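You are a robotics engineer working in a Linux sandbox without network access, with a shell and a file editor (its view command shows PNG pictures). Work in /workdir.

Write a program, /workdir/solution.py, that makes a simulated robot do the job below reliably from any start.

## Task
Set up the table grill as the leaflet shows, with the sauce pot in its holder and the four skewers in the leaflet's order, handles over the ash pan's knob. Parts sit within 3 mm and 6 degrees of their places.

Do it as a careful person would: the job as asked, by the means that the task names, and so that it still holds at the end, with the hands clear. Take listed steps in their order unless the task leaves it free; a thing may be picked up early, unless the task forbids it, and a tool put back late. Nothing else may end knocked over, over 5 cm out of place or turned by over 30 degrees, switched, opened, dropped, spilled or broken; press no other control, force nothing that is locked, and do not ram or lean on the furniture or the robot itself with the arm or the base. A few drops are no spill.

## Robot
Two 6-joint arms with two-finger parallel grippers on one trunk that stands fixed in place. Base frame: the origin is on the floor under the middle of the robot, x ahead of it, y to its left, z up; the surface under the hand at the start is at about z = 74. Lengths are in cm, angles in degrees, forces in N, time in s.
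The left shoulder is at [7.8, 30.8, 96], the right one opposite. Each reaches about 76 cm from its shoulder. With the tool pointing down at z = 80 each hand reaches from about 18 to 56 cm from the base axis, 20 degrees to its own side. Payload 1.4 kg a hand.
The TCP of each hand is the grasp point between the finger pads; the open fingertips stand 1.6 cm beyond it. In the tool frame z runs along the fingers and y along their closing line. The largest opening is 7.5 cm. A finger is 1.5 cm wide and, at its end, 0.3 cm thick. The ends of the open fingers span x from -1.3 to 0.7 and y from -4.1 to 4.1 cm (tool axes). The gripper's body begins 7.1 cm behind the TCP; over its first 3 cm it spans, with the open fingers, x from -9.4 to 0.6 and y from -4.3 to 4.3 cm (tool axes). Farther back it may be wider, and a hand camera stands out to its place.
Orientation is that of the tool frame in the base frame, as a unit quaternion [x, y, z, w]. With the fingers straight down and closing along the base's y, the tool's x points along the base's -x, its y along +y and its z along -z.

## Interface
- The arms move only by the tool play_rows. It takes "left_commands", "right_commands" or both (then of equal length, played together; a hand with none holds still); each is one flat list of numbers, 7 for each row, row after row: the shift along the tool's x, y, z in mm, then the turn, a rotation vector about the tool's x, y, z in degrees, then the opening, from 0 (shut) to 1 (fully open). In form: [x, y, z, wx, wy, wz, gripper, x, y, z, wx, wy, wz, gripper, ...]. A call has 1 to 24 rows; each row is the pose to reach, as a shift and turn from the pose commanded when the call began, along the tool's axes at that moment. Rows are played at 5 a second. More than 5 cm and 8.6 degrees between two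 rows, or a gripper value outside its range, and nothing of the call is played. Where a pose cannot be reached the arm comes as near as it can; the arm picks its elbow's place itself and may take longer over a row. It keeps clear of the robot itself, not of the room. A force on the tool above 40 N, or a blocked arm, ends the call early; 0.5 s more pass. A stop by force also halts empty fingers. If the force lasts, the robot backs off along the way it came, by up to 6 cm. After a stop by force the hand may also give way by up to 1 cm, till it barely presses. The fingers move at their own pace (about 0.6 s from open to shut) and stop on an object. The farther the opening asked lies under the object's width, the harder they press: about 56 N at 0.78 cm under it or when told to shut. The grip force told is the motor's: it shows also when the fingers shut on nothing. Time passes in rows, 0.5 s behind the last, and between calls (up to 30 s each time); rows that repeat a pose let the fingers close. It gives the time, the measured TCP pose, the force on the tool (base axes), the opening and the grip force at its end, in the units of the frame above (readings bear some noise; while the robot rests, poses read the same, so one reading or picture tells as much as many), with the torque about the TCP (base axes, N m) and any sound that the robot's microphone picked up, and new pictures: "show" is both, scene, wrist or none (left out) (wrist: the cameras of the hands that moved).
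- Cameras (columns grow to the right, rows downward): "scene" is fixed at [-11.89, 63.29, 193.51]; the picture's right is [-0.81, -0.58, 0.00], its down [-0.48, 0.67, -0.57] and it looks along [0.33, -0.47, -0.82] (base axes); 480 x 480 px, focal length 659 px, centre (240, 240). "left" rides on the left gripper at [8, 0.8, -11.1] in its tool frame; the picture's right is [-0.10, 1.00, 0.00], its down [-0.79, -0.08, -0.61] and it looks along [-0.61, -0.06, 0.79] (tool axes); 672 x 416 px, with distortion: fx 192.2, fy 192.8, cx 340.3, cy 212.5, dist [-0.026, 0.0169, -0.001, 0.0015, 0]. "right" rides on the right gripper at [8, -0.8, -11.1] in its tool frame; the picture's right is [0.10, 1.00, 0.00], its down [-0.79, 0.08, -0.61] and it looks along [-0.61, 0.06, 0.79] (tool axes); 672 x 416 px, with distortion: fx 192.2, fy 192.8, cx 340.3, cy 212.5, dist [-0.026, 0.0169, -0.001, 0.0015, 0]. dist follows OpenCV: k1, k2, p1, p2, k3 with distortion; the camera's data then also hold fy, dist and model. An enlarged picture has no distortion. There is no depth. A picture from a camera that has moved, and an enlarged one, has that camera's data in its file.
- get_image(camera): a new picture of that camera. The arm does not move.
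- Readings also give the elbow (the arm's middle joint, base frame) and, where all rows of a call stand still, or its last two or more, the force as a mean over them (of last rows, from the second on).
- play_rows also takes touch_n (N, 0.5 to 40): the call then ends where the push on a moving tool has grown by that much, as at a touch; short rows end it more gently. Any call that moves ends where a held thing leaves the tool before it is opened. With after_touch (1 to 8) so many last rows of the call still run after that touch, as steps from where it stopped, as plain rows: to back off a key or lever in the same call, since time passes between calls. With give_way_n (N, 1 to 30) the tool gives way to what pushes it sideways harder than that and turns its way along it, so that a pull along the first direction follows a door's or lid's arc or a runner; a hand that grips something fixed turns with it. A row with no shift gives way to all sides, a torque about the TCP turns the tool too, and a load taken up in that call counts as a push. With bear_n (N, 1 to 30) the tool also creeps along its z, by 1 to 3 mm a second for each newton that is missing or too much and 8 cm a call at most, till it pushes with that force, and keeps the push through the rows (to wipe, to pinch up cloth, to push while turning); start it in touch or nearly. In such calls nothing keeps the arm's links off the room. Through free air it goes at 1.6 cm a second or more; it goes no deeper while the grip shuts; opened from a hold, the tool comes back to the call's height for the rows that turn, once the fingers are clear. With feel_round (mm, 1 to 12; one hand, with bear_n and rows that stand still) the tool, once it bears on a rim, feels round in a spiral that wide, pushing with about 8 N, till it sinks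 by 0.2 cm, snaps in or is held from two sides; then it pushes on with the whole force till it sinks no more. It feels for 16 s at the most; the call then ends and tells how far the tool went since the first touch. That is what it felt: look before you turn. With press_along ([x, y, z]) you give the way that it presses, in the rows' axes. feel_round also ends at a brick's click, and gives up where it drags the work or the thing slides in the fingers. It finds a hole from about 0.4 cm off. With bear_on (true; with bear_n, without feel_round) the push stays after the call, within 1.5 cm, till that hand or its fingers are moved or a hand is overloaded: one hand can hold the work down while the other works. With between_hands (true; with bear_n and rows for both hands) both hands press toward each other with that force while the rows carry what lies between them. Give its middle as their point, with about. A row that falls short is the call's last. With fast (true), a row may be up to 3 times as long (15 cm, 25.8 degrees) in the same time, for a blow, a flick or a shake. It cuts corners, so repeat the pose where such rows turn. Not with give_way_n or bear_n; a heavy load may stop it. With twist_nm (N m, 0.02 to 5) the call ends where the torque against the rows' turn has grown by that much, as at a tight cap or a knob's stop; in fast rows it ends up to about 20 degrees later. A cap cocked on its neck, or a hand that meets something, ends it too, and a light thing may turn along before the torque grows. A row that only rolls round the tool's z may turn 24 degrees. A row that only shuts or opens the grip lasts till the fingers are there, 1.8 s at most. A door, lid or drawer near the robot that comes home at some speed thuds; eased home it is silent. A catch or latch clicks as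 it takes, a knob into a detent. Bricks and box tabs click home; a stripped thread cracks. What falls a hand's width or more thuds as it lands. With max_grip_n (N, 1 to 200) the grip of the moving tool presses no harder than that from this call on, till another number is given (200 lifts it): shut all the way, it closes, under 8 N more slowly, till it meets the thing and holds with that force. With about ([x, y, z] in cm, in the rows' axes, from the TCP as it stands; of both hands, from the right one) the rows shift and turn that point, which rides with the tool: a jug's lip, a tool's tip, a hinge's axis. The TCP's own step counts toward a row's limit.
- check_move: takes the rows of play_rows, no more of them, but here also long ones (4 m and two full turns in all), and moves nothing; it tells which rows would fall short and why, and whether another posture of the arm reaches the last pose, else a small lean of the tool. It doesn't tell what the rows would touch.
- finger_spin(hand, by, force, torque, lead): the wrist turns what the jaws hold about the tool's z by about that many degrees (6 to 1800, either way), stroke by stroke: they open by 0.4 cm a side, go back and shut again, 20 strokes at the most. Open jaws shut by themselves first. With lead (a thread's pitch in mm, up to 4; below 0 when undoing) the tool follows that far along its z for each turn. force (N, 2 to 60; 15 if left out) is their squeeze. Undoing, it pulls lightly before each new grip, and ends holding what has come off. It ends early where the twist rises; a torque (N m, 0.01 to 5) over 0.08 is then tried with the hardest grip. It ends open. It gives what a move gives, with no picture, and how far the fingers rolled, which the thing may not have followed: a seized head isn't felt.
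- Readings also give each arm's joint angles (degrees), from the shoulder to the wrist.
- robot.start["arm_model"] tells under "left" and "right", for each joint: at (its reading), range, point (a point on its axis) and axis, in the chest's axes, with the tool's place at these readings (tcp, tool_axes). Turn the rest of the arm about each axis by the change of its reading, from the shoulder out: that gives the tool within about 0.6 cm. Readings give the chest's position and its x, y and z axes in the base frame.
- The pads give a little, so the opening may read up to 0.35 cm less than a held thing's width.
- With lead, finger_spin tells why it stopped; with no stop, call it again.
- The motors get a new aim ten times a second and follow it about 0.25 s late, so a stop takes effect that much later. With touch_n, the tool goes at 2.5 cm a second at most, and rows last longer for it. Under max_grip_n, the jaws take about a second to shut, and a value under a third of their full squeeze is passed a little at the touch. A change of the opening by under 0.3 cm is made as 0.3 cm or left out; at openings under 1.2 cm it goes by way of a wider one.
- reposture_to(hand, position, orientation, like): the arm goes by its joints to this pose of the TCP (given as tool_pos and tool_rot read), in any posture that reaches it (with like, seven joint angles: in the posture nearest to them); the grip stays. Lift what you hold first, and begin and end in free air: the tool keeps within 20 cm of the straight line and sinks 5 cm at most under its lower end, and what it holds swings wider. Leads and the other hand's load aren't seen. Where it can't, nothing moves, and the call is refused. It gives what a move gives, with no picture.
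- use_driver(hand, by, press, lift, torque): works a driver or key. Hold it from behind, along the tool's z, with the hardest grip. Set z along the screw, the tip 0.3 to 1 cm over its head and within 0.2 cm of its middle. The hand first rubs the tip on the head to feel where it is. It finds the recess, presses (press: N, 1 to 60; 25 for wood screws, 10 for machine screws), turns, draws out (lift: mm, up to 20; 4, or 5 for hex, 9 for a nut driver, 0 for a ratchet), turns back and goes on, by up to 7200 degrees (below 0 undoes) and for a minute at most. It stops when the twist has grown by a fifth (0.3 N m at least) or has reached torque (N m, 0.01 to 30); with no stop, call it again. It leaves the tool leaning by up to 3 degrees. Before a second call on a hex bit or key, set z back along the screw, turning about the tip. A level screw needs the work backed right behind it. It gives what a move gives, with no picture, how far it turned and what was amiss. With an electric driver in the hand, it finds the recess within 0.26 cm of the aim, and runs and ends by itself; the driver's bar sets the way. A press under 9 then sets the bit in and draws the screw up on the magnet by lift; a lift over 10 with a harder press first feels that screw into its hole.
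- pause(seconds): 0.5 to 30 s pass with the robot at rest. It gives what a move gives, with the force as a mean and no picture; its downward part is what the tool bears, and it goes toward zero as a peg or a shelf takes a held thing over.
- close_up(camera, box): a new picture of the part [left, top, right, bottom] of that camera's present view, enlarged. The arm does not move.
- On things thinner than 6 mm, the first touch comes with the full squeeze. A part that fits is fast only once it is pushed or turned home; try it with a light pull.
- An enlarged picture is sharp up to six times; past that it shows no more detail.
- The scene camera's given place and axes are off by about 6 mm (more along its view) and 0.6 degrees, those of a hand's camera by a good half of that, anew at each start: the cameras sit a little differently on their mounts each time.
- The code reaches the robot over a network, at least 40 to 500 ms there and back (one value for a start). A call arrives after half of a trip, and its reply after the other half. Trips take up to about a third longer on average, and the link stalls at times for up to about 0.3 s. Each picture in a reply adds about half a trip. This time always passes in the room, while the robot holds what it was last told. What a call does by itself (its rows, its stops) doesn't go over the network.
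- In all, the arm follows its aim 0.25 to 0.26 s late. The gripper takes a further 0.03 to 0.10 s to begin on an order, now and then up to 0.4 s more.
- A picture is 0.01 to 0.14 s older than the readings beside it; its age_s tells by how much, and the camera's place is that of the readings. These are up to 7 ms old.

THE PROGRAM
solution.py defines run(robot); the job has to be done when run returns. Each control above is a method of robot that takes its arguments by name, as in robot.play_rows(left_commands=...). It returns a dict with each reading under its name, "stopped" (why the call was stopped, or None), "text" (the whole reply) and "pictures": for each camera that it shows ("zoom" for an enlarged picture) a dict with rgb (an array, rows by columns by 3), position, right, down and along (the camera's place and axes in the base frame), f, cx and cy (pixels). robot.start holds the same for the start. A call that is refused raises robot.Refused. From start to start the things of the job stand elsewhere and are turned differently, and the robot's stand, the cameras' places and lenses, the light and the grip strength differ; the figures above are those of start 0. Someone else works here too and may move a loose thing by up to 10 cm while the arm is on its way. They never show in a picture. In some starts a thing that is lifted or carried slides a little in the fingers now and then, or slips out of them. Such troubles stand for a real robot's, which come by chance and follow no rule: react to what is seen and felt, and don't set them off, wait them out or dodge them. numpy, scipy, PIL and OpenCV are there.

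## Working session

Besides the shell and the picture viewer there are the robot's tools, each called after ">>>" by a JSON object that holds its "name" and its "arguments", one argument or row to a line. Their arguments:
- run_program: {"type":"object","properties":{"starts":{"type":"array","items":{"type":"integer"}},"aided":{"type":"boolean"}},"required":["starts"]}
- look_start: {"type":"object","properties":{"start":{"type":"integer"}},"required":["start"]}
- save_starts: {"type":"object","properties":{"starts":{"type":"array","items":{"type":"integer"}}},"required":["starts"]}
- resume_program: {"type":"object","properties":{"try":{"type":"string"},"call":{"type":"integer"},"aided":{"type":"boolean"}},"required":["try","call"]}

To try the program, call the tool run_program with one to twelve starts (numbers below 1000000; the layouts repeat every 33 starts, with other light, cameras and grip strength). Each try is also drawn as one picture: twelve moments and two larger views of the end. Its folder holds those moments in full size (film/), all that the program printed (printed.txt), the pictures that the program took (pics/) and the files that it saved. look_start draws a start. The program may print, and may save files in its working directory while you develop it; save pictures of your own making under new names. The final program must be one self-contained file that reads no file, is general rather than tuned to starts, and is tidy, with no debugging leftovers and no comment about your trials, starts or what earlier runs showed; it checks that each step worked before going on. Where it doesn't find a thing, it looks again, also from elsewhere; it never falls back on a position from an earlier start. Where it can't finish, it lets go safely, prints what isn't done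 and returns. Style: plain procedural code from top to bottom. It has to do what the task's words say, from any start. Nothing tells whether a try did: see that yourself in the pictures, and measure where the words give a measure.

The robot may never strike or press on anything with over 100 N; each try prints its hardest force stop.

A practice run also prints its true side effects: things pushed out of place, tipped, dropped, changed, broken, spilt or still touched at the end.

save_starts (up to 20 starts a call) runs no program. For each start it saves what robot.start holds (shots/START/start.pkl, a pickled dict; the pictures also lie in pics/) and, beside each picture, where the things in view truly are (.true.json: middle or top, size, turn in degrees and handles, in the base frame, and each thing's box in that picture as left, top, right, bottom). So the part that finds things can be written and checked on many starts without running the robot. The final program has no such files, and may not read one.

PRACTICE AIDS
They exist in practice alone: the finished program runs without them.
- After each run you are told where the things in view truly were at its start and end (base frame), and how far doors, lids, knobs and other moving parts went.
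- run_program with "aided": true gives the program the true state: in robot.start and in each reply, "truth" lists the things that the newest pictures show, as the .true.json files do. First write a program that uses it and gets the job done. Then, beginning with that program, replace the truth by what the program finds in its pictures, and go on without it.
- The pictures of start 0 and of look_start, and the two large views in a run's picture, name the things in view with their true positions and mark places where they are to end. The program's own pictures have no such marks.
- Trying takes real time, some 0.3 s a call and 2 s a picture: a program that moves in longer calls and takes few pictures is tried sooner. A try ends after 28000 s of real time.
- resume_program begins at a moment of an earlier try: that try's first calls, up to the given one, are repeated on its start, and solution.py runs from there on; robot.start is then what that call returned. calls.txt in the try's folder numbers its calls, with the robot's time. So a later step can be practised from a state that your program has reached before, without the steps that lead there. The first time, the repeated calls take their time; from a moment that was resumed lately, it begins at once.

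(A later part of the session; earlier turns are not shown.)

```bash
cd /workdir; cat src/g_plan.py; cat dev/sim.py
```

```text
# ---------------------------------------------------------------- the relief of the table, and grasps

CELL, CORNER, CELLS = 0.4, np.array([0.0, -104.0]), (280, 470)
PLATFORM = box(0, 16, -48, 48, TABLE, 85)


def relief(placed, margin=0.0):
    """The height of these (name, pose) pairs over each cell of the table, widened by a margin."""
    heights = np.full(CELLS, TABLE, np.float32)
    solids = [carry(T, solid.reshape(-1, 3)) for name, T in placed for solid in SHAPES[name]["bulk"]] + [PLATFORM.reshape(-1, 3)]
    for corners in sorted(solids, key=lambda corners: corners[:, 2].max()):
        outline = cv2.convexHull(np.rint((corners[:, :2] - CORNER)[:, ::-1] / CELL * 16).astype(np.int32))
        cv2.fillConvexPoly(heights, outline, float(corners[:, 2].max()), shift=4)
    size = 2 * int(round(margin / CELL)) + 1
    return cv2.dilate(heights, cv2.getStructuringElement(cv2.MORPH_ELLIPSE, (size, size)))


def under(grid, points):
    cells = np.clip((points[..., :2] - CORNER.astype(np.float32)) / CELL + 0.5, 0, np.array(CELLS, np.float32) - 1).astype(int)
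    return grid[cells[..., 0], cells[..., 1]]


def spread_out(poses, points):
    """The points as each of many poses carries them."""
    return in_camera(np.eye(4), poses, points)


def standing(job, leave=()):
    """The (name, pose) pairs of all things that no hand holds."""
    gone = [n for name in job.on if name in leave or job.on[name] in SIDE for n in with_load(job, name)]
    return [(name, where(job, name)) for name in job.place if name not in gone]


def wire(solids, step):
    """Points along the edges of solids."""
    points = []
    for low, high in solids:
        for a, b in [*zip(low, high), *zip(low, np.roll(low, 1, 0)), *zip(high, np.roll(high, 1, 0))]:
            points += list(np.linspace(a, b, int(np.linalg.norm(b - a) / step) + 2))
    points = np.array(points)
    return points[np.unique(np.rint(points / (0.6 * step)), axis=0, return_index=True)[1]]


BODY = wire(hand_solids(7.5)[-2:-1] + CAMERA_SOLIDS + [rod(-4.4, 0, 3.2, -14, -9.3, sides=8)], 2.0)
SKIN = {name: wire(shape["bulk"], 2.0) for name, shape in SHAPES.items()}


def finger_points(opening):
    solids = np.array(finger_solids(opening))
    return np.vstack([solids[[0, 6], 0].reshape(-1, 3), solids[:, 1].reshape(-1, 3), solids[[4, 5, 10, 11]].mean(1).reshape(-1, 3)])


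def pinch(point, heading, tilt, lean=0.0):
    """A tool whose fingers close across the heading and lean toward it by tilt."""
    return shift(*point) @ spin(2, heading) @ spin(0, lean) @ spin(1, -tilt) @ DOWN


def grasps_for(name):
    """Each grasp is the tool's pose on the thing, the thing's width there, the openings before and after it, and a cost."""
    tilts = (-12, 0, 12, 24, 35, 44)
    if name == "ash pan":
        grasps = [(pinch((0, -1.5, 2.5), h, t), 3.6, 5.4, abs(t) / 25) for h in (0, 180) for t in tilts[:-1]]
        grasps += [(pinch((0, -1.9, 1.9), -90, t), 2.58, 4.4, 4 + t / 25) for t in (0, 12, 24)]
    elif name == "grate":
        grasps = [(pinch((0, 0, 2.4), h, t), 0.72, 2.8, abs(t) / 35) for h in (0, 180) for t in tilts]
        grasps += [(pinch((0, 0, 2.4), h, t), 3.8, 5.6, 0.8 + abs(t) / 35) for h in (-90, 90) for t in tilts]
    elif name in RAILS:
        grasps = [(pinch((x, 0, 5.0), h, t), 0.3, 2.2, abs(x) / 4 + abs(t) / 30) for x in (-4.8, 0, 4.8) for h in (0, 180) for t in tilts]
    elif name == "pot":
        grasps = [(pinch((0, 0, 3.4), h, t), 4.9, 6.8, t / 30) for h in range(0, 360, 30) for t in (0, 15, 30, 42)]
    elif name == "grill":
        spots = [((x, y, 7.9), h, abs(x) / 12) for x in (-6, 0, 6) for y in (-6.31, 6.31) for h in (0, 180)]
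        spots += [((x, 0, 7.9), h, 1.0) for x in (-10.81, 10.81) for h in (-90, 90)]
        grasps = [(pinch(p, h, t), 0.37, 2.8, cost + t / 30) for p, h, cost in spots for t in (0, 18, 36)]
    else:
        grasps = [(pinch((0, y, 0.5), h, t, lean), 1.58, 3.1, (-9.4 - y) / 4 + abs(t) / 35 + abs(lean) / 25 + (h < 0) / 3)
                  for y in (-9.4, -12.4) for h in (-90, 90) for t in tilts for lean in (-20, 0, 20)]
    return [{"number": k, "pose": T, "width": width, "opening": opening, "release": width + 1.2, "cost": cost}
            for k, (T, width, opening, cost) in enumerate(grasps)]


GRASPS = {name: grasps_for(name) for name in ("grill", "ash pan", "grate", "pot", *RAILS, *FOODS)}


EXTREMES = np.array([(x, y * s, z) for x, y, z in ((0.6, 4.1, 1.6), (-1.3, 4.1, 1.6), (1, 5.4, -4.5), (-5.4, 5.4, -4.5), (-10, 6.4, -6.9), (10.3, 2, -11), (10.3, 2, -13.5))
                     for s in (-1, 1)])


def reach_cost(job, hand, tools, rise=7.0):
    """The cost of holding the tool in each of these poses and a little above it; infinite out of reach or at the robot's body."""
    room = np.minimum(joint_room(joints_to(job, hand, tools)), joint_room(joints_to(job, hand, shift(0, 0, rise) @ tools)) + 2)
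    x, y, z = np.moveaxis(spread_out(tools, EXTREMES), 2, 0)
    body = np.minimum(np.maximum(x - 16.6, z - 85.6), np.hypot(x - 6, np.abs(y) - 30) - 7.5).min(1)
    return np.where((room > 5) & (body > 1.3), (np.maximum(15 - room, 0) / 7) ** 2 + np.maximum(3 - body, 0), np.inf)


def crowding(grids, tools, opening):
    """The cost of what stands close to the open hand in these poses; infinite where the hand would touch it."""
    fingers, body = spread_out(tools, finger_points(opening)), spread_out(tools, BODY)
    tight, wide = ((under(grids[k], fingers) > fingers[..., 2] + 0.15).any(1) | (under(grids[k + 1], body) > body[..., 2] - 0.6 - k).any(1)
                   for k in (0, 1))
    return np.where(tight, np.inf, wide * 1.5)


def surroundings(placed):
    return [relief(placed, margin) for margin in (0.0, 0.8, 1.6)]


def grasp_costs(job, name, poses, grids=None, opening="opening"):
    """The cost of each hand's each grasp on a thing in each of these poses, among what the grids hold."""
    costs = np.zeros((2, len(GRASPS[name]), len(poses)))
    for k, grasp in enumerate(GRASPS[name]):
        tools = poses @ grasp["pose"]
        costs[:, k] = [reach_cost(job, hand, tools) + grasp["cost"] / 2 for hand in SIDE]
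        some = np.isfinite(costs[:, k]).any(0)
        if grids is not None and some.any():
            costs[:, k, some] += crowding(grids, tools[some], grasp[opening])
    return costs


# ---------------------------------------------------------------- where the parts belong, and how they get there

PAN_STOP, PAN_START = 3.7, 13.4


def seats_for(job, name):
    """The poses on the grill in which a part is in its place."""
    if name in FOODS:
        return [shift(SLOTS[job.order.index(name)], 0, 11.66)]
    return seats_on(job, name, "grill")[:1 if name == "ash pan" else None]


def seat_costs(job, name, grills, seat, grids=None):
    """The cost of each hand's each grasp for bringing a part to a seat, for each of these poses of the grill."""
    if name != "ash pan":
        return grasp_costs(job, name, grills @ seat, grids, "release")
    return np.maximum(*(grasp_costs(job, name, grills @ shift(0, -out, 0.3) @ seat, grids, "release") for out in (PAN_STOP, PAN_START)))


def lifting_costs(job, name, leave=()):
    """The cost of each hand's each grasp on a thing as it stands; of a held thing, only the present grasp is to be had."""
    hand = job.on[name]
    if hand not in SIDE:
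        return grasp_costs(job, name, where(job, name)[None], surroundings(standing(job, [name, *leave])))[..., 0] + job.setbacks[name]
    costs = np.full(job.setbacks[name].shape, np.inf)
    costs[list(SIDE).index(hand), job.grasp[hand]["number"]] = 0
    return costs


def seating_costs(job, name, grill):
    """The costs for each hand, grasp and seat, with the grill in this pose."""
    load = with_load(job, "grill")
    grids = surroundings([(n, grill @ inv(where(job, "grill")) @ T if n in load else T) for n, T in standing(job, [name])])
    return np.concatenate([seat_costs(job, name, grill[None], seat, grids) for seat in seats_for(job, name)], 2) + job.setbacks[name][..., None]


def cheapest(costs):
    """The least cost, and the hand, the grasp's number and any further index that go with it."""
    side, *rest = np.unravel_index(costs.argmin(), costs.shape)
    return costs.min(), list(SIDE)[side], *rest


def filled(x0, x1, y0, y1, step=2.0):
    return flats(np.linspace(x0, x1, int((x1 - x0) / step) + 2), np.linspace(y0, y1, int((y1 - y0) / step) + 2), [0], 0)[:, :3, 3]


def footprint(name):
    low, high = SHAPES[name]["corners"].min(0), SHAPES[name]["corners"].max(0)
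    if name == "ash pan":
        return np.vstack([filled(-8, 8, -0.3, 12), filled(-1.3, 1.3, -3.1, 0)])
    return SKIN[name] if name == "pot" else filled(low[0], high[0], low[1], high[1])


def distances(taken):
    """For each cell the distance to the nearest cell that is taken."""
    return np.minimum(cv2.distanceTransform((~taken).astype(np.uint8), cv2.DIST_L2, 5) * CELL, 50)


def parking(job, name, seating, way=None):
    """The best way to set a thing down elsewhere on the table, clear of the grill's way, so that it can go to its seat from there."""
    x0, x1, y0, y1 = job.table
    here, others = where(job, name), standing(job, [name])
    spots = flats(np.arange(x0, min(x1, 66), 1.5), np.arange(y0, y1, 1.5), yaw_of(here) + np.arange(0, 360, 20),
                  TABLE + (1.4 if name in FOODS else 0))
    spots = spots[np.linalg.norm(spots[:, :2, 3] - here[:2, 3], axis=1) < 45]
    taken = relief(others) > TABLE + 0.1
    points = spread_out(spots, footprint(name))
    room = under(distances(taken if way is None else taken | swept(way)), points).min(1)
    overhang = np.maximum([x0, y0] - points[..., :2], points[..., :2] - [x1, y1]).max((1, 2)).clip(0)
    extra = np.maximum(3.5 - room, 0) / 2 + overhang / 2 + np.linalg.norm(spots[:, :2, 3] - here[:2, 3], axis=1) / 25
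    index = np.flatnonzero((overhang <= (3 if name in ("ash pan", "grate") else 0)) & (room > 1.2))
    index = index[np.argsort(extra[index])[:1500]]
    if not len(index):
        return np.inf, None, None, None
    there = grasp_costs(job, name, spots[index], surroundings(others))
    later = there if way is None else grasp_costs(job, name, spots[index], surroundings(standing(job, [name, "grill"]) + built_up(name, way[-1])))
    onward = (later + seating.min(2)[..., None]).min((0, 1))
    cost, hand, grasp, spot = cheapest(lifting_costs(job, name)[..., None] + there + onward + extra[index])
    return cost, hand, GRASPS[name][grasp], spots[index[spot]]


# ---------------------------------------------------------------- where the grill has to stand, and its way there

PARTS = ("ash pan", "grate", *RAILS, "pot", *FOODS)
GRILL_LOW = np.vstack([filled(-11, 11, -6.5, 6.5), [(x, y, 0) for x in (-12.6, 12.6) for y in (-5.6, 5.6)]])
GRILL_HIGH = np.vstack([rod(16, 0, 2.8, 0, 0, sides=10)[0], [(13, 0, 0), (16, 0, 0)]])
LANE = np.vstack([filled(-8.5, 8.5, -21, -6.5), filled(-4, 4, -25, -21)])
SECOND_GRASP = 5.0


def built_up(name, grill):
    """The grill in this pose with the tall parts that it bears when the named one is due, as (name, pose) pairs."""
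    tall = [(RAILS[0], shift(0, -5, 7)), (RAILS[1], shift(0, 5, 7)), ("pot", shift(16, 0, 5))]
    return [("grill", grill)] + [(part, grill @ T) for part, T in tall if PARTS.index(part) < PARTS.index(name) and name not in RAILS]


def working_costs(job, grills):
    """How hard each part is to bring in for each of these poses of the grill: from where it is, and once it is set down anew."""
    work, middle, live = {}, flat(85, 0, 0), np.ones(len(grills), bool)
    for name in PARTS:
        if job.on[name] == "grill" or not live.any():
            continue
        grids, costs = surroundings(built_up(name, middle)), []
        free = lifting_costs(job, name, ["grill"])
        lifting = np.repeat(free[..., None], live.sum(), 2)
        if job.on[name] not in SIDE:
            beside = middle @ np.linalg.inv(grills[live]) @ where(job, name)
            near = np.linalg.norm(beside[:, :2, 3] - middle[:2, 3], axis=1) < 36
            for k in np.flatnonzero(np.isfinite(free).any(0) & near.any()):
                lifting[:, k, near] += crowding(grids, beside[near] @ GRASPS[name][k]["pose"], GRASPS[name][k]["opening"])
        again = np.inf if name in RAILS else SECOND_GRASP + 3 * (name in FOODS) + (lifting.min((0, 1)) if np.isfinite(free).any() else 0)
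        for seat in seats_for(job, name)[:1 if name == "pot" else None]:
            held = middle @ (shift(0, -PAN_STOP, 0.3) if name == "ash pan" else np.eye(4)) @ seat
            tight = np.array([crowding(grids, (held @ grasp["pose"])[None], grasp["release"]) for grasp in GRASPS[name]])
            seating = seat_costs(job, name, grills[live], seat) + tight
            anew = 1.5 * seating.min((0, 1))
            pairs = (lifting.min(1) + seating.min(1)).min(0) if name == "pot" else (lifting + seating).min((0, 1))
            costs.append((np.minimum(pairs, anew + again), anew))
        work[name] = np.full((2, len(grills)), np.inf)
        work[name][:, live] = np.reshape(costs, (-1, 2, 2, live.sum())).min(1).mean(0) if name in RAILS else np.min(costs, 0)
        live &= np.isfinite(work[name][int(job.on[name] is None)])
    return work


def grill_ways(job, loose):
    """Some cheap ways for the grill for each choice of loose things to clear away, as (cost, those things, its poses)."""
    here, (x0, x1, _, _) = where(job, "grill"), job.table
    axes = [here[k, 3] + 2.0 * np.arange(min((low - here[k, 3]) // 2, 0), max((high - here[k, 3]) // 2, 0) + 1)
            for k, low, high in ((0, 34, 60), (1, -36, 14))] + [yaw_of(here) + np.arange(0, 360, 10.0)]
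    grills = flats(*axes)
    number = np.arange(len(grills)).reshape([len(axis) for axis in axes])
    start = number[np.abs(axes[0] - here[0, 3]).argmin(), np.abs(axes[1] - here[1, 3]).argmin(), 0]
    low, high, lane = (spread_out(grills, points) for points in (GRILL_LOW, GRILL_HIGH, LANE))
    rooms, lanes = {}, {}
    for name in ["fixed"] + loose:
        heights = relief(standing(job, loose + ["grill"]) if name == "fixed" else [(name, where(job, name))])
        clear = distances(heights > TABLE + 0.1)
        room = np.minimum(under(clear, low).min(1), under(distances(heights > TABLE + 3.5), high).min(1))
        if name == "fixed":
            room = np.minimum(room, np.minimum(low[..., 0].min(1) - x0 + 2.5, x1 + 6 - low[..., 0].max(1)))
        rooms[name] = np.where(room >= min(1.6, max(room[start] - 0.3, 0.1)), room, 0)
        lanes[name] = (under(clear, lane).min(1) > 1.2) | (name == "ash pan") | (job.on["ash pan"] == "grill")
    ends = np.zeros(number.shape, bool)
    ends[np.unravel_index(start, number.shape)[0] % 2::2, np.unravel_index(start, number.shape)[1] % 2::2, ::2] = True
    ends = ends.ravel() & (rooms["fixed"] > 0) & lanes["fixed"]
    costs = working_costs(job, grills[ends])
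    steps = []
    for i, j, k in itertools.product((-1, 0, 1), repeat=3):
        a = number[max(-i, 0):len(axes[0]) - max(i, 0), max(-j, 0):len(axes[1]) - max(j, 0)]
        b = np.roll(number, (-i, -j, -k), (0, 1, 2))[max(-i, 0):len(axes[0]) - max(i, 0), max(-j, 0):len(axes[1]) - max(j, 0)]
        steps.append(np.c_[a.ravel(), b.ravel(), np.full(a.size, 0.2 * np.sqrt(i * i + j * j + k * k) + 1e-6)])
    steps = np.vstack(steps)
    a, b = steps[:, 0].astype(int), steps[:, 1].astype(int)
    ways = []
    for cleared in (c for count in range(len(loose) + 1) for c in itertools.combinations(loose, count)):
        kept = [name for name in rooms if name not in cleared]
        room, work = np.min([rooms[name] for name in kept], 0), np.full(len(grills), np.inf)
        work[ends] = sum(cost[int(name in cleared)] for name, cost in costs.items())
        tight, free = np.maximum(4 - room, 0), room[b] > 0
        graph = csr_matrix((steps[free, 2] * (1 + tight[b[free]]), (a[free], b[free])), (len(grills),) * 2)
        length, before = dijkstra(graph, indices=start, return_predecessors=True)
        cost = np.where(np.all([lanes[name] for name in kept], 0), work + length + (length > 0) * (5 + 4 * job.chores + tight), np.inf)
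        cost += sum((3 if name == "pot" else 6) + 6 * job.chores for name in cleared)
        for end in set(best_apart(grills, -cost, 6, 5, 25)) & set(np.flatnonzero(np.isfinite(cost))):
            way = [end]
            while way[-1] != start:
                way.append(before[way[-1]])
            ways.append((cost[end], cleared, grills[way[::-1]]))
    return sorted(ways, key=lambda way: way[0])


def swept(way):
    """The cells that the grill passes over on its way, with the lane that the ash pan needs at its end."""
    taken = np.zeros(CELLS, np.uint8)
    for points in [*spread_out(way, GRILL_LOW), *spread_out(way, GRILL_HIGH), carry(way[-1], LANE)]:
        cv2.fillConvexPoly(taken, cv2.convexHull(np.rint((points[:, :2] - CORNER)[:, ::-1] / CELL).astype(np.int32)), 1)
    return distances(taken > 0) < 1.2


def route(job, name):
    """The cheapest way for a part to its seat, as its cost, the hand, the grasp, and the seat or else a spot to grasp it anew."""
    seating = seating_costs(job, name, where(job, "grill"))
    cost, hand, k, seat = cheapest(lifting_costs(job, name)[..., None] + seating)
    if cost > SECOND_GRASP and name not in RAILS:
        detour, other, grasp, spot = parking(job, name, seating)
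        if detour + SECOND_GRASP < cost:
            return detour + SECOND_GRASP, other, grasp, None, spot
    return cost, hand, GRASPS[name][k], seats_for(job, name)[seat], None


def grill_plan(job):
    """The grill's way and the moves that clear it, each as (name, hand, grasp, spot); None if there is none."""
    loose = [name for name in PARTS if job.on[name] is None and name not in job.lost and np.isfinite(lifting_costs(job, name).min())]
    least, best, known = np.inf, None, job.place
    for total, cleared, way in grill_ways(job, loose)[:30]:
        job.place, moves = dict(known), []
        for name in sorted(cleared, key=lambda name: SHAPES[name]["radius"]):
            if total < least:
                grids = surroundings(built_up(name, way[-1]))
                seating = np.concatenate([seat_costs(job, name, way[-1:], seat, grids) for seat in seats_for(job, name)], 2)
                cost, hand, grasp, job.place[name] = parking(job, name, np.minimum(seating, 3 * SECOND_GRASP), way)
                moves.append((name, hand, grasp, job.place[name]))
                total += cost / 2
        job.place["grill"] = way[-1]
        if total < least and job.on["ash pan"] != "grill":
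            total += min(route(job, "ash pan")[0], 60) / 2
        if total < least:
            least, best = total, (way, moves)
    job.place = known
    return best
# planner-only walk through the whole job, motions stubbed
from lib import *
from top import top
L=pickle.load(open('lays.pkl','rb'))
import plan as P
def test(a):
    s,jit=a
    job=P.mkjob(s);rng=np.random.default_rng(s+100*jit);log=[]
    job.order=[str(f) for f in rng.permutation(FOODS)];job.ready=False;job.checked=True;job.opening={};job.attempt=None
    if jit:
        X=flat(*rng.normal(0,1.0,2),rng.normal(0,1.5),0)
        for n in job.place:
            if job.on[n] is None: job.place[n]=X@job.place[n]
    G=next_step.__globals__;snap=[]
    def pick(job,hand,name,grasp): job.h=(hand,name,grasp)
    def set_down(job,hand,spot): put(job,job.h[1],None,spot);log.append('park:'+job.h[1][:5])
    def lower_into(job,hand,base,seat): put(job,job.h[1],base,seat)
    def drag_grill(job,way):
        total = np.cumsum(grasp_costs(job, "grill", way, surroundings(standing(job, ["grill"]))), 2)
        n=np.isfinite(total).sum(2).max()
        if n<2: raise RuntimeError('grill out of reach')
        job.place['grill']=way[n-1];log.append('drag%d'%n)
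    class Done(Exception): pass
    def go(job,hand,T):
        f=sys._getframe(1).f_locals; job.place['grate']=shift(*f['pull'])@job.place['grate'];log.append(VERB[-1]);raise Done
    G.update(inspect=lambda job:setattr(job,'checked',True),pick=pick,set_down=set_down,lower_into=lower_into,slide_in_pan=lambda job,hand,seat:lower_into(job,hand,'grill',seat),drag_grill=drag_grill,go=go)
    VERB.clear()
    for k in range(25):
        try:
            if not next_step(job): break
        except Done: pass
        except RuntimeError as e: log.append('!!! '+str(e));break
    else: log.append('!!! LOOP')
    costs=[float(l.split()[-4]) for l in VERB if l.startswith('bring')]
    return f'{s}.{jit} '+' '.join(log)+' | '+' '.join('%.0f'%c for c in costs),top({n:where(job,n) for n in job.place},4.5)
if __name__=='__main__':
    from multiprocessing import Pool
    cv2.setNumThreads(1);ims=[];S=[(int(a.split('.')[0]),int((a+'.0').split('.')[1])) for a in sys.argv[1:] if a[0]!='j'] or [(s,int(j[1:])) for j in sys.argv[1:] or ['j0'] for s in range(33)]
    with Pool(2) as p:
        for o,im in p.imap(test,S): print(o,flush=True);ims.append(im)
    mont(ims[:6],2,'/workdir/view/a.png',1,S[:6])
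```

```bash
cd /workdir; cat src/f_see.py
```

```text
# ---------------------------------------------------------------- what is known of the things, and how views improve it
#
# job.on[name] is what carries a thing: None for the table, another thing or a hand; job.place[name] is its pose on that.
# A view holds the pictures that a hand took from one pose, with the pose that the tool is thought to have had.

def where(job, name):
    carrier = job.on[name]
    if carrier is None:
        return job.place[name]
    return (tool_pose(job, carrier) if carrier in SIDE else where(job, carrier)) @ job.place[name]


def put(job, name, carrier, place):
    job.on[name], job.place[name] = carrier, place


def with_load(job, name):
    """A thing and all that it carries."""
    return [name] + [n for other in job.on if job.on[other] == name for n in with_load(job, other)]


def resting(T):
    return flat(T[0, 3], T[1, 3], yaw_of(T))


def lose(job, name):
    """Note that a thing is no longer where it was thought to be; it is to be sought round that place."""
    put(job, name, None, resting(where(job, name)))
    job.lost.update(with_load(job, name))
    job.unsure.add(name)


def blockers_of(job, view, leave=()):
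    return [(view["cover"], view["tool"])] + [(SHAPES[n], where(job, n)) for n in job.place if n not in leave and n not in job.lost]


def slack_of(job, name, doubt=1.0):
    """How far a thing may lie from where it is thought to be: along, then about, its own axes or those of its hand."""
    if job.on[name] in SIDE:
        return np.array([0.15, 0.03, 0.15, 0.3, 1.0, 0.3]) * max(doubt, 0.5)
    if name == "ash pan" and job.on[name]:
        return np.array([0.1, 0.4 if name in job.unsure else 0.05, 0.01, 0.02, 0.02, 0.5])
    if name in job.unsure and (job.on[name] or name in FOODS):
        return np.array([0.4, 0.4, 0.3, 2, 2, 2])
    if job.on[name] == "grill":
        return np.array([0.02, 0.02, 0.02, 0.1, 0.1, 0.1])
    doubt = 1.0 if name in job.unsure else doubt
    if name in FOODS:
        return np.array((0.3, 0.5, 0.05, 0.3, 0.2, 2) if job.on[name] else (0.5, 0.5, 0.2, 2, 2, 3)) * doubt
    if name in RAILS:
        return np.array([0.15, 0.15, 0.03, 0.3, 0.05, 0.7]) * doubt
    return np.array([0.5, 0.5, 0.02, 0.05, 0.05, 0.05 if name == "pot" else 2]) * doubt


def match(job, views, names, spreads, start=None, slack=None):
    """Fit the views' tools and the named things to the pictures; start and slack give other first guesses and ties."""
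    poses = {name: where(job, name) for name in job.place}
    poses.update({k: view["tool"] for k, view in enumerate(views)})
    hands = {view["hand"]: k for k, view in enumerate(views)}
    poses.update({name: poses[hands[hand]] @ job.place[name] for name, hand in job.on.items() if hand in hands})
    ties = [(None, k, view["guess"], view["slack"]) for k, view in enumerate(views)]
    for name, carrier in job.on.items():
        sigma = (slack or {}).get(name, slack_of(job, name))
        if carrier in hands:
            ties.append((name, hands[carrier], inv(job.place[name]), sigma))
        else:
            ties.append((None, name, poses[name], sigma) if carrier in SIDE else (carrier, name, job.place[name], sigma))
    sightings = [(picture, k, name, SHAPES[name], [(view["cover"], k)] + [(SHAPES[n], n) for n in job.place if n != name and n not in job.lost])
                 for k, view in enumerate(views) for picture in view["pictures"] for name in names]
    return fit({**poses, **(start or {})}, ties, sightings, spreads)


def adopt(job, views, poses, names):
    hands = {view["hand"]: k for k, view in enumerate(views)}
    for k, view in enumerate(views):
        view["tool"] = poses[k]
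    for name in names:
        carrier = hands.get(job.on[name], job.on[name])
        if carrier not in SIDE:
            job.place[name] = poses[name] if carrier is None else inv(poses[carrier]) @ poses[name]


def specks_of(name, count, halo=0):
    """Points spread through the coloured parts of a thing, others on the wood around it, and their colours' numbers."""
    rng, shape = np.random.default_rng(0), SHAPES[name]
    handles = [("handle", rod(x, 3.3, 0.79, -14.5, -7.53, 1)) for x in SLOTS * 6] if name == "skewer rest" and halo else []
    parts = [(list(COLOURS).index(colour), solid.reshape(-1, 3)) for colour, solid in shape["parts"] + handles if colour in COLOURS]
    parts = parts or [(list(COLOURS).index("brown"), solid.reshape(-1, 3)) for _, solid in shape["parts"]]
    areas = np.array([np.prod(np.sort(np.ptp(corners, axis=0))[1:]) for _, corners in parts])
    chosen = [parts[k] for k in np.searchsorted(np.cumsum(areas), (np.arange(count) + 0.5) / count * areas.sum())]
    points = [rng.dirichlet(np.full(len(corners), 1.5 / len(corners))) @ corners for _, corners in chosen]
    for angle in np.arange(halo) * 2 * np.pi / max(halo, 1):
        way = np.array([np.cos(angle), np.sin(angle), 0])
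        points.append(shape["middle"] * [1, 1, 0] + way / np.abs(way / (np.ptp(shape["corners"], axis=0) / 2 + 3)).max())
    return np.array(points), np.array([colour for colour, _ in chosen] + [len(COLOURS) - 1] * halo)


def colour_share(job, views, name, T):
    """How much of the thing's visible surface has the right colour, for the worst of its main colours."""
    if name in RAILS:
        return 0.5
    points, colours = specks_of(name, 150)
    points, total, count = carry(T, points), np.zeros(len(COLOURS)), np.full(len(COLOURS), 2.0)
    for view in views:
        camera = view["tool"] @ view["pictures"][0]["mount"]
        clear = ~hidden(camera[:3, 3], points, blockers_of(job, view, [name]))
        seen = carry(inv(camera), points)
        for picture in view["pictures"]:
            shown = clear & in_frame(picture, seen)
            scores = colour_scores(picture, colour_maps(picture, job.wood[view["hand"]]), seen[shown], colours[shown])
            total += np.bincount(colours[shown], scores, len(COLOURS))
            count += np.bincount(colours[shown], None, len(COLOURS))
    return (total / count)[np.bincount(colours, None, len(COLOURS)) > 36].min()


def in_camera(camera, poses, points, directions=False):
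    V = (inv(camera) @ poses).astype(np.float32)
    return points.astype(np.float32) @ V[:, :3, :3].transpose(0, 2, 1) + (0 if directions else V[:, None, :3, 3])


def flats(xs, ys, yaws, z=TABLE):
    """All poses with these places and turns."""
    x, y, yaw = (a.ravel() for a in np.meshgrid(xs, ys, np.radians(yaws), indexing="ij"))
    T = np.tile(shift(0, 0, z), (len(x), 1, 1))
    T[:, 0, 0], T[:, 0, 1], T[:, 1, 0], T[:, 1, 1], T[:, 0, 3], T[:, 1, 3] = np.cos(yaw), -np.sin(yaw), np.sin(yaw), np.cos(yaw), x, y
    return T


def best_apart(poses, scores, count, distance, angle):
    """The numbers of the best poses, leaving out those that are close to a better one."""
    chosen, scores = [], scores.copy()
    for _ in range(min(count, len(poses))):
        chosen.append(scores.argmax())
        T = poses[chosen[-1]]
        alike = np.einsum("nij,ij->n", poses[:, :3, :3], T[:3, :3]) > 1 + 2 * np.cos(np.radians(angle))
        scores[alike & (np.linalg.norm(poses[:, :3, 3] - T[:3, 3], axis=1) < distance)] = -np.inf
    return chosen


def colour_votes(job, views, name, poses, count, halo=0):
    """For each pose of a thing, how well the pictures' colours agree where nothing known is in the way."""
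    points, colours = specks_of(name, count, halo)
    votes = np.zeros(len(poses))
    for view in views:
        for picture in view["pictures"]:
            camera = view["tool"] @ picture["mount"]
            maps = colour_maps(picture, job.wood[view["hand"]])
            if ("open", name) not in picture:
                u, v = np.meshgrid(np.linspace(0, picture["size"][0], 84), np.linspace(0, picture["size"][1], 52))
                rays = np.c_[(np.c_[u.ravel(), v.ravel()] - picture["centre"]) / picture["f"], np.ones(u.size)] @ camera[:3, :3].T
                far = (camera[2, 3] - TABLE - 5) / np.maximum(-rays[:, 2], 0.2)
                shut = hidden(camera[:3, 3], camera[:3, 3] + rays * far[:, None], blockers_of(job, view, with_load(job, name)))
                picture["open", name] = np.pad(cv2.resize(1 - shut.reshape(u.shape).astype(np.float32), np.array(maps.shape[:0:-1]) - 2), 1)
            maps = (maps - 0.2) * picture["open", name]
            for i in range(0, len(poses), 20000):
                votes[i:i + 20000] += colour_scores(picture, maps, in_camera(camera, poses[i:i + 20000], points), colours).mean(1)
    return votes


def edge_votes(job, views, name, poses, level):
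    """For poses of a thing that lie close together, how well its edges meet those of the pictures."""
    shape, votes = SHAPES[name], np.zeros(len(poses))
    for view in views:
        camera = view["tool"] @ view["pictures"][0]["mount"]
        blockers = blockers_of(job, view, [name])
        shown = [edges_in_view(picture, camera, shape, poses[len(poses) // 2], blockers) for picture in view["pictures"]]
        stride = 1 + sum(map(len, shown)) // 150
        for picture, index in zip(view["pictures"], shown):
            index = index[::stride]
            seen, runs = in_camera(camera, poses, shape["points"][index]), in_camera(camera, poses, shape["runs"][index], True)
            votes += (edge_scores(picture, level, seen, runs) - 0.08) @ shape["lengths"][index] * stride / shape["outline"]
    return votes


def nudged(T, reach, turn, count=7):
    """Poses round T that are shifted along the table and turned about the upright."""
    steps = np.linspace(-1, 1, count)
    return shift(*T[:3, 3]) @ flats(steps * reach, steps * reach, steps * turn, 0) @ pose(T[:3, :3])


def candidates(job, views, name, seeds, depths=(0,)):
    """The likeliest poses of a thing near the seeds; depths are shifts along the line of sight to try as well."""
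    others = relief(standing(job, [name, *job.lost]))
    seeds = seeds[np.mean(under(others, in_camera(np.eye(4), seeds, specks_of(name, 16)[0])) > TABLE + 0.1, 1) < 0.15]
    votes = colour_votes(job, views, name, seeds, 16, 8)
    seeds = seeds[np.argsort(-votes)[:4000]]
    eye = (views[0]["tool"] @ views[0]["pictures"][0]["mount"])[:3, 3]
    found = []
    for seed in seeds[best_apart(seeds, colour_votes(job, views, name, seeds, 100, 40), 12, 3.0, 25)]:
        tried = []
        for depth in depths:
            T = shift(*unit(seed[:3, 3] - eye) * depth) @ seed
            for reach, turn, level in ((2.4, 12, 2), (0.8, 4, 1)):
                poses = nudged(T, reach, turn)
                votes = 2 * edge_votes(job, views, name, poses, level) + colour_votes(job, views, name, poses, 60)
                T = poses[votes.argmax()]
            tried.append((votes.max(), T, pose(T[:3, :3], [*T[:2, 3], seed[2, 3]])))
        found.append(max(tried, key=lambda trial: trial[0]))
    votes, poses, resting = map(np.array, zip(*found))
    return [(poses[k], resting[k]) for k in best_apart(poses, votes, 3, 1.0, 8)]


def locate(job, views, name, guesses, carrier=None):
    """The guess that fits best, as its mark and the fitted poses; None if the pictures bear out none of them.

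    Each guess is a pose that the pictures suggest and the nearest pose in which the thing could rest.
    """
    best, known = None, (dict(job.on), dict(job.place))
    for T, resting in guesses:
        put(job, name, carrier, resting if carrier is None else inv(where(job, carrier)) @ resting)
        start = {n: T @ inv(resting) @ where(job, n) for n in with_load(job, name)}
        poses, shares = match(job, views, [name], (0.8, 0.8, 0.6, 0.5, 0.4, 0.3, 0.2, 0.2), start)
        share, length = shares.get(name, (0, 0))
        colour = colour_share(job, [{**view, "tool": poses[k]} for k, view in enumerate(views)], name, poses[name])
        TRACE('  locate', name, 'share %.2f colour %.2f length %d' % (share, colour, length), poses[name][:3, 3], '%.0f' % yaw_of(poses[name]))
        mark = share + 0.5 * colour + 0.15 * np.log(share * length / SHAPES[name]["outline"] / 10 + 1e-6)
        if share > 0.5 and colour > 0.25 and length > 100 and (best is None or mark > best[0]):
            best = mark, poses
    job.on, job.place = known
    return best


def steadied(views):
    return [{**view, "guess": view["tool"], "slack": (0.2, 0.2, 0.2, 0.5, 0.5, 0.5)} for view in views]


def table_seeds(name, near=None):
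    """Poses in which a thing may stand or lie on the table, anywhere or near a known place."""
    xs, ys = np.arange(20, 90, 1.5), np.arange(-84, 50, 1.5)
    if near is not None:
        xs, ys = xs[np.abs(xs - near[0, 3]) < 16], ys[np.abs(ys - near[1, 3]) < 16]
    if name == "leaflet":
        return flats(np.arange(54, 100, 2.0), np.arange(-70, 40, 2.0), np.arange(-135, -44, 9))
    yaws = [0] if name == "pot" else np.arange(0, 180 if name in ("grate", "rail stand") else 360, 15)
    return flats(xs, ys, yaws, TABLE + (1.4 if name in FOODS else 0))


def anchor(job, views):
    """Correct the hands' first views by the grill; it tells how each camera stands to the table and to the other one."""
    found = []
    for view in views:
        guesses = candidates(job, [view], "grill", table_seeds("grill"), (-6, -3, 0, 3, 6))
        guesses += [(T @ spin(2, 180), resting @ spin(2, 180)) for T, resting in guesses[:1]]
        found.append((locate(job, [view], "grill", guesses) or (0, None), view))
    (_, best), _ = max(found, key=lambda pair: pair[0][0])
    good = []
    for (mark, poses), view in found:
        if mark > 0.8:
            same = min((best["grill"] @ spin(2, a) for a in (0, 180)), key=lambda T: gap(T, poses["grill"])[1])
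            if np.all(np.array(gap(same, poses["grill"])) < (12, 15)):
                put(job, "grill", None, best["grill"])
                view["tool"] = same @ inv(poses["grill"]) @ poses[0]
                good.append(view)
    return good


def improve(job, views, spreads=(0.5, 0.4, 0.3, 0.2)):
    names = [name for name in job.place if name not in job.lost]
    adopt(job, views, match(job, views, names, spreads)[0], names)


def seats_on(job, name, base):
    """The free poses in which the grill, the rail stand or the skewer rest can bear a part."""
    tipped = ((0, 0), (1.8, 0), (3.6, 0), (4.6, 14), (6.2, 12.5), (7.8, 10))
    seats = {("ash pan", "grill"): [shift(0, -6.5, 1.4) @ spin(0, tilt) @ shift(0, -out, 0) for out, tilt in tipped],
             ("grate", "grill"): [shift(0, 0, 4.58) @ spin(2, a) for a in (0, 180)],
             ("pot", "grill"): [shift(16, 0, 5.0) @ spin(2, a) for a in range(0, 360, 30)],
             ("rail", "grill"): [shift(0, y, 7.0) @ spin(2, a) for y in (-5, 5) for a in (0, 180)],
             ("rail", "rail stand"): [shift(0, y, 0.4) @ spin(2, a) for y in (-2.2, 2.2) for a in (0, 180)],
             ("skewer", "grill"): [shift(x, 0, 11.66) for x in SLOTS],
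             ("skewer", "skewer rest"): [spin(2, a) @ shift(x, 0, 3.3) for x in SLOTS for a in (0, 180)]}
    kind, alike = ("rail", RAILS) if name in RAILS else ("skewer", FOODS) if name in FOODS else (name, ())
    taken = [job.place[n][:3, 3] for n in alike if n != name and job.on.get(n) == base]
    return [T for T in seats.get((kind, base), []) if all(np.linalg.norm(T[:3, 3] - p) > 2 for p in taken)]


def enter(job, views, name, near=None):
    """Search the views for a thing, first in the seats that it may have, and enter it among the known things."""
    base, found = None, None
    for base in ["rail stand", "skewer rest"] + ["grill"] * (name in job.handled):
        if base in job.place and seats_on(job, name, base):
            seats = where(job, base) @ np.array(seats_on(job, name, base))
            seats = seats[::2] if name in RAILS else seats[np.argsort(-colour_votes(job, views, name, seats, 100))[:6 if name == "ash pan" else 2]]
            found = locate(job, steadied(views), name, zip(seats, seats), base)
            if found is not None:
                break
    if found is None and name not in RAILS:
        base, found = None, locate(job, steadied(views), name, candidates(job, views, name, table_seeds(name, near)))
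    if found is not None:
        put(job, name, base, found[1][name] if base is None else inv(found[1][base]) @ found[1][name])
        job.lost.discard(name)
        improve(job, views)
    return found is not None


def learn_wood(job, view):
    """The table's colour as this hand's camera shows it."""
    points, found = flats(np.arange(34, 64, 1.0), np.arange(-60, 20, 1.0), [0])[:, :3, 3], []
    for picture in view["pictures"]:
        seen = carry(inv(view["tool"] @ picture["mount"]), points)
        pixels = project(picture, seen[in_frame(picture, seen)])
        found += list(tints(sample(picture["tones"][0], pixels[None]))[0]) if len(pixels) else []
    found = np.array(found)
    middle = np.median(found, 0)
    for width in (2.0, 1.5, 1.0, 1.0):
        middle = np.median(found[np.all(np.abs(found - middle) < width * np.array([0.3, 0.05, 0.05]), 1)], 0)
    job.wood[view["hand"]] = middle
```

```bash
cd /workdir; cat src/d_fit.py; cat dev/ed.py; cat dev/show2.py; cat dev/show3.py
```

```text
# ---------------------------------------------------------------- fitting shapes to the edges in pictures

def given_pose(shot):
    u, _, v = np.linalg.svd(np.c_[shot["right"], shot["down"], shot["along"]])
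    return pose(u @ v, shot["position"])


def prepare(shot, mount):
    """A picture without distortion, with its lens, its camera's pose on the tool and a pyramid for edge search."""
    rgb, f, cx, cy = shot["rgb"], shot["f"], shot["cx"] - 0.5, shot["cy"] - 0.5
    if "dist" in shot:
        lens, f = np.array([[f, 0, cx], [0, shot["fy"], cy], [0, 0, 1]]), 1.1 * f
        ideal = np.array([[f, 0, cx], [0, f, cy], [0, 0, 1]])
        grid = cv2.initUndistortRectifyMap(lens, np.array(shot["dist"]), None, ideal, rgb.shape[1::-1], cv2.CV_32FC1)
        rgb = cv2.remap(rgb, *grid, cv2.INTER_LINEAR, borderMode=cv2.BORDER_REPLICATE)
    tone = rgb.astype(np.float32)
    return {"rgb": rgb, "f": f, "centre": np.array([cx, cy]), "mount": mount, "size": np.array(rgb.shape[1::-1]),
            "tones": [cv2.GaussianBlur(tone, (0, 0), s) for s in (0.8, 1.6, 3.2)]}


def project(picture, seen):
    """Pixels of points given in the camera's axes."""
    return picture["f"] * seen[..., :2] / np.maximum(seen[..., 2:], 0.5) + picture["centre"]


def in_frame(picture, seen, border=3):
    pixels = project(picture, seen)
    return (seen[..., 2] > 1.5) & np.all((pixels > border) & (pixels < picture["size"] - 1 - border), -1)


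def sample(image, pixels):
    grid = pixels.reshape(-1, pixels.shape[-2], 2).astype(np.float32)
    parts = [cv2.remap(image, grid[i:i + 30000], None, cv2.INTER_LINEAR, borderMode=cv2.BORDER_REPLICATE)
             for i in range(0, len(grid), 30000)]
    return np.concatenate(parts).reshape(pixels.shape[:-1] + image.shape[2:])


def hidden(eye, points, blockers, slack=0.08):
    """Which points are hidden from the eye by one of the (shape, pose) pairs."""
    result = np.zeros(len(points), bool)
    rays = points - eye
    lengths = np.linalg.norm(rays, axis=1)
    for shape, T in blockers:
        middle = carry(T, shape["middle"]) - eye
        reach = np.clip(rays @ middle / lengths ** 2, 0, 1)
        near = np.flatnonzero(~result & (np.linalg.norm(rays * reach[:, None] - middle, axis=1) < shape["radius"]))
        if len(near):
            planes = shape["planes"].astype(np.float32)
            start = planes[:, :3] @ carry(inv(T), eye).astype(np.float32) + planes[:, 3] + 0.01
            rate = (rays[near] @ T[:3, :3]).astype(np.float32) @ planes[:, :3].T
            rate[np.abs(rate) < 1e-6] = 1e-6
            t = -start / rate
            enter = np.maximum.reduceat(np.where(rate < 0, t, 0), shape["starts"], 1)
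            leave = np.minimum.reduceat(np.where(rate > 0, t, 1), shape["starts"], 1)
            result[near] = np.any(enter < np.minimum(leave, 1 - slack / lengths[near, None]), 1)
    return result


def edges_in_view(picture, camera, shape, T, blockers):
    """Indices of the shape's edge points that the picture should show."""
    eye = carry(inv(T), camera[:3, 3])
    rays = unit(eye - shape["points"])
    a, b = np.sum(rays * shape["n1"], 1), np.sum(rays * shape["n2"], 1)
    shown = (a * b < 0) | (shape["sharp"] & (a > 0) & (b > 0))
    shown &= np.abs(np.sum(rays * shape["runs"], 1)) < 0.985
    index = np.flatnonzero(shown & in_frame(picture, carry(inv(camera) @ T, shape["points"])))
    return index[~hidden(camera[:3, 3], carry(T, shape["points"][index]), [(shape, T)] + list(blockers))]


def edge_lines(picture, V, shape, index):
    """Pixel, direction and length in the picture of each edge point; V is the shape's pose in the camera."""
    seen = carry(V, shape["points"][index])
    pixels = project(picture, seen)
    runs = (project(picture, seen + 0.01 * shape["runs"][index] @ V[:3, :3].T) - pixels) * 100
    return seen, pixels, unit(runs), np.linalg.norm(runs, axis=1) * shape["lengths"][index]


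def edge_strength(image, pixels, runs, offsets, stride):
    """The step in colour across each pixel's run at these offsets, and the brightness there."""
    across = runs[:, ::-1] * [1, -1]
    steps = np.r_[offsets[0] - stride, offsets, offsets[-1] + stride]
    line = pixels[:, None] + across[:, None] * steps[:, None]
    a, b, c = (sample(image, line + runs[:, None] * k * stride) for k in (-1.5, 0, 1.5))
    mean = (a + b + c) / 3
    strength = np.linalg.norm(mean[:, 2:] - mean[:, :-2], axis=2)
    strength = np.maximum(strength - 0.7 * np.linalg.norm(c - a, axis=2)[:, 1:-1], 0)
    return strength, mean[:, 1:-1].mean(2) + 25


def find_edges(picture, pixels, runs, spread):
    """For each pixel the offset across its run to the likeliest edge, and how much that edge counts."""
    level = 0 if spread < 3.5 else 1 if spread < 9 else 2
    stride = 2.0 ** level
    offsets = np.arange(-np.ceil(2.5 * spread / stride) - 1, np.ceil(2.5 * spread / stride) + 2) * stride
    g, light = edge_strength(picture["tones"][level], pixels, runs, offsets, stride)
    before, here, after = g[:, :-2], g[:, 1:-1], g[:, 2:]
    exact = offsets[1:-1] + stride * np.clip(0.5 * (after - before) / np.maximum(2 * here - before - after, 1e-6), -1, 1)
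    worth = (here >= before) * (here > after) * here ** 2 / (here ** 2 + (0.1 * light[:, 1:-1]) ** 2)
    worth *= np.exp(-0.5 * (exact / spread) ** 2)
    best = worth.argmax(1)
    rows = np.arange(len(best))
    return exact[rows, best], worth[rows, best]


def fit(poses, ties, sightings, spreads):
    """Move the named poses so that the shapes' edges meet the pictures' edges.

    ties: (a, b, pose of b in a, its six uncertainties); a is None for the base frame.
    sightings: (picture, name of the tool that took it, name of a thing, its shape, (shape, name) pairs that may hide it).
    spreads: how far to search in each round, in cm at the thing.
    Returns the poses, and for each thing the share of its edges that are matched and their length in pixels.
    """
    poses, names = dict(poses), list(poses)
    slot = {name: slice(6 * i, 6 * i + 6) for i, name in enumerate(names)}
    shown = {}
    for turn, spread in enumerate(spreads):
        H, g = np.eye(6 * len(names)) * 1e-6, np.zeros(6 * len(names))
        matched = {}
        for a, b, T, sigma in ties:
            now = poses[b] if a is None else inv(poses[a]) @ poses[b]
            J = np.zeros((6, len(g)))
            J[:, slot[b]] = np.eye(6)
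            if a is not None:
                back = inv(now)
                J[:3, slot[a]] = -np.c_[back[:3, :3], np.radians(np.cross(back[:3, 3], back[:3, :3].T).T)]
                J[3:, slot[a]] = -np.c_[np.zeros((3, 3)), back[:3, :3]]
            J /= np.array(sigma)[:, None]
            H += J.T @ J
            g += J.T @ (to_six(inv(now) @ T) / sigma)
        for k, (picture, eye, name, shape, cover) in enumerate(sightings):
            camera = poses[eye] @ picture["mount"]
            if turn % 4 == 0:
                shown[k] = edges_in_view(picture, camera, shape, poses[name], [(s, poses[n]) for s, n in cover])
            if len(shown[k]) < 5:
                continue
            V = inv(camera) @ poses[name]
            seen, pixels, runs, lengths = edge_lines(picture, V, shape, shown[k])
            scale = picture["f"] / np.maximum(seen[:, 2], 2.0)
            reach = float(np.clip(spread * np.median(scale), 1.0, 24.0))
            offset, worth = find_edges(picture, pixels, runs, reach)
            across = runs[:, ::-1] * [1, -1]
            pull = np.c_[across, -np.sum(across * seen[:, :2], 1) / np.maximum(seen[:, 2], 2.0)] * scale[:, None]
            own, back = pull @ V[:3, :3], -pull @ picture["mount"][:3, :3].T
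            J = np.c_[own, np.radians(np.cross(shape["points"][shown[k]], own)),
                      back, np.radians(np.cross(carry(picture["mount"], seen), back))]
            weight = worth * lengths / scale / 4 / ((0.3 + 0.25 * reach) ** 2 + (0.06 * scale) ** 2)
            both = np.r_[slot[name], slot[eye]]
            H[np.ix_(both, both)] += J.T @ (J * weight[:, None])
            g[both] += J.T @ (weight * offset)
            matched[name] = matched.get(name, 0) + np.array([worth @ lengths, lengths.sum()])
        step = np.linalg.solve(H, g)
        for name in names:
            poses[name] = poses[name] @ from_six(step[slot[name]])
    return poses, {name: (m[0] / m[1], m[1]) for name, m in matched.items()}


def edge_maps(picture, level):
    """For eight directions of an edge, how much of such an edge lies at or near each pixel."""
    if ("maps", level) not in picture:
        tone, stride = picture["tones"][level], 2 ** level
        gx, gy = (cv2.Sobel(tone, cv2.CV_32F, a, b)[::stride, ::stride] * stride / 4 for a, b in ((1, 0), (0, 1)))
        light = tone[::stride, ::stride].mean(2) + 25
        maps = []
        for angle in np.arange(8) * np.pi / 8:
            c, s = np.float32(np.cos(angle)), np.float32(np.sin(angle))
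            g = np.maximum(np.linalg.norm(gy * c - gx * s, axis=2) - np.linalg.norm(gx * c + gy * s, axis=2), 0) / light
            g = g ** 2 / (g ** 2 + 0.15 ** 2)
            maps.append(g - 0.5 * cv2.GaussianBlur(g, (0, 0), 4))
        picture["maps", level] = np.pad(maps, ((0, 0), (1, 1), (1, 1)))
    return picture["maps", level]


def edge_scores(picture, level, seen, runs):
    """The edge maps' values under points in the camera's axes, which run in the given directions."""
    maps = edge_maps(picture, level)
    pixels = project(picture, seen)
    along = runs[..., :2] * seen[..., 2:] - seen[..., :2] * runs[..., 2:]
    bins = np.rint(np.arctan2(along[..., 1], along[..., 0]) * 8 / np.pi).astype(int) % 8
    cells = np.clip(np.rint(pixels / 2 ** level + 1), 0, np.array(maps.shape[:0:-1]) - 1).astype(int)
    return maps[bins, cells[..., 1], cells[..., 0]]


# Mean and spread of brightness, red over green and green over blue (logarithms), against the table's wood.
COLOURS = {"red": (-0.9, 0.65, -0.05, 0.55, 0.22, 0.12), "steel": (0.0, -0.19, -0.21, 0.45, 0.07, 0.08),
           "brown": (-0.85, 0.14, -0.08, 0.4, 0.07, 0.07), "black": (-1.0, -0.06, -0.13, 0.35, 0.07, 0.08),
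           "blue": (-1.0, -0.5, -0.6, 0.4, 0.25, 0.17), "handle": (-0.38, 0.32, 0.06, 0.3, 0.08, 0.08),
           "yellow": (-0.05, 0.05, 0.7, 0.4, 0.12, 0.28), "cream": (0.25, -0.13, -0.12, 0.3, 0.07, 0.08),
           "green": (-0.8, -0.48, 0.38, 0.55, 0.18, 0.22), "paper": (0.05, -0.09, -0.16, 0.3, 0.06, 0.06),
           "wood": (-0.15, 0.0, 0.0, 0.35, 0.045, 0.055)}


def tints(rgb):
    return np.log(rgb + 8) @ np.array([[1 / 3, 1, 0], [1 / 3, -1, 1], [1 / 3, 0, -1]], np.float32)


def likeness(tint, colour):
    model = np.array(COLOURS[colour], np.float32)
    return np.exp(-0.5 * np.sum(((tint - model[:3]) / model[3:]) ** 2, -1))


def colour_maps(picture, wood):
    """For each colour, how surely each pixel has it, at half the picture's size and with a blank border."""
    if "colours" not in picture:
        tint = tints(picture["tones"][0][::2, ::2]) - wood
        like = np.array([likeness(tint, colour) for colour in COLOURS])
        sure = like / (like + like[-1] + 0.03)
        sure[-1] = like[-1] / (like[-1] + 0.1)
        picture["colours"] = np.pad(sure, ((0, 0), (1, 1), (1, 1)))
    return picture["colours"]


def colour_scores(picture, maps, seen, colours):
    cells = np.clip(project(picture, seen) / 2 + 1.5, 0, np.array(maps.shape[:0:-1]) - 1).astype(int)
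    return maps[colours, cells[..., 1], cells[..., 0]]
def sub(p,*pairs):
    import glob
    p=glob.glob('/workdir/src/'+p+'_*.py')[0] if len(p)==1 else p
    s=open(p).read()
    for a,b in pairs:
        assert a in s,(p,a)
        s=s.replace(a,b)
    open(p,'w').write(s)
def cut(p,a,b,new):
    import glob
    p=glob.glob('/workdir/src/'+p+'_*.py')[0]
    s=open(p).read();i=s.index(a);j=s.index(b,i+1) if b else len(s)
    open(p,'w').write(s[:i]+new+s[j:])
from lib import *
run,s=sys.argv[1:3];ims=[];lab=[]
for n in sys.argv[3:]:
    job,v,tr=load_look(run,int(s),n.rstrip('rw'));k=0 if 'w' in n else 1
    ims.append(v['pictures'][k]['rgb'][::-1,::-1,::-1] if 'r' in n else draw(job,v)[k][::-1,::-1]);lab.append(n)
mont(ims,2,'/workdir/view/a.png',1,lab)
from lib import *
ims=[];lab=[]
for a in sys.argv[1:]:
    run,s,n=a.split(':')
    job,v,tr=load_look(run,int(s),n.rstrip('rw'));k=0 if 'w' in n else 1
    ims.append(v['pictures'][k]['rgb'][::-1,::-1,::-1] if 'r' in n else draw(job,v)[k][::-1,::-1]);lab.append(a)
mont(ims,2,'/workdir/view/a.png',1,lab)
```

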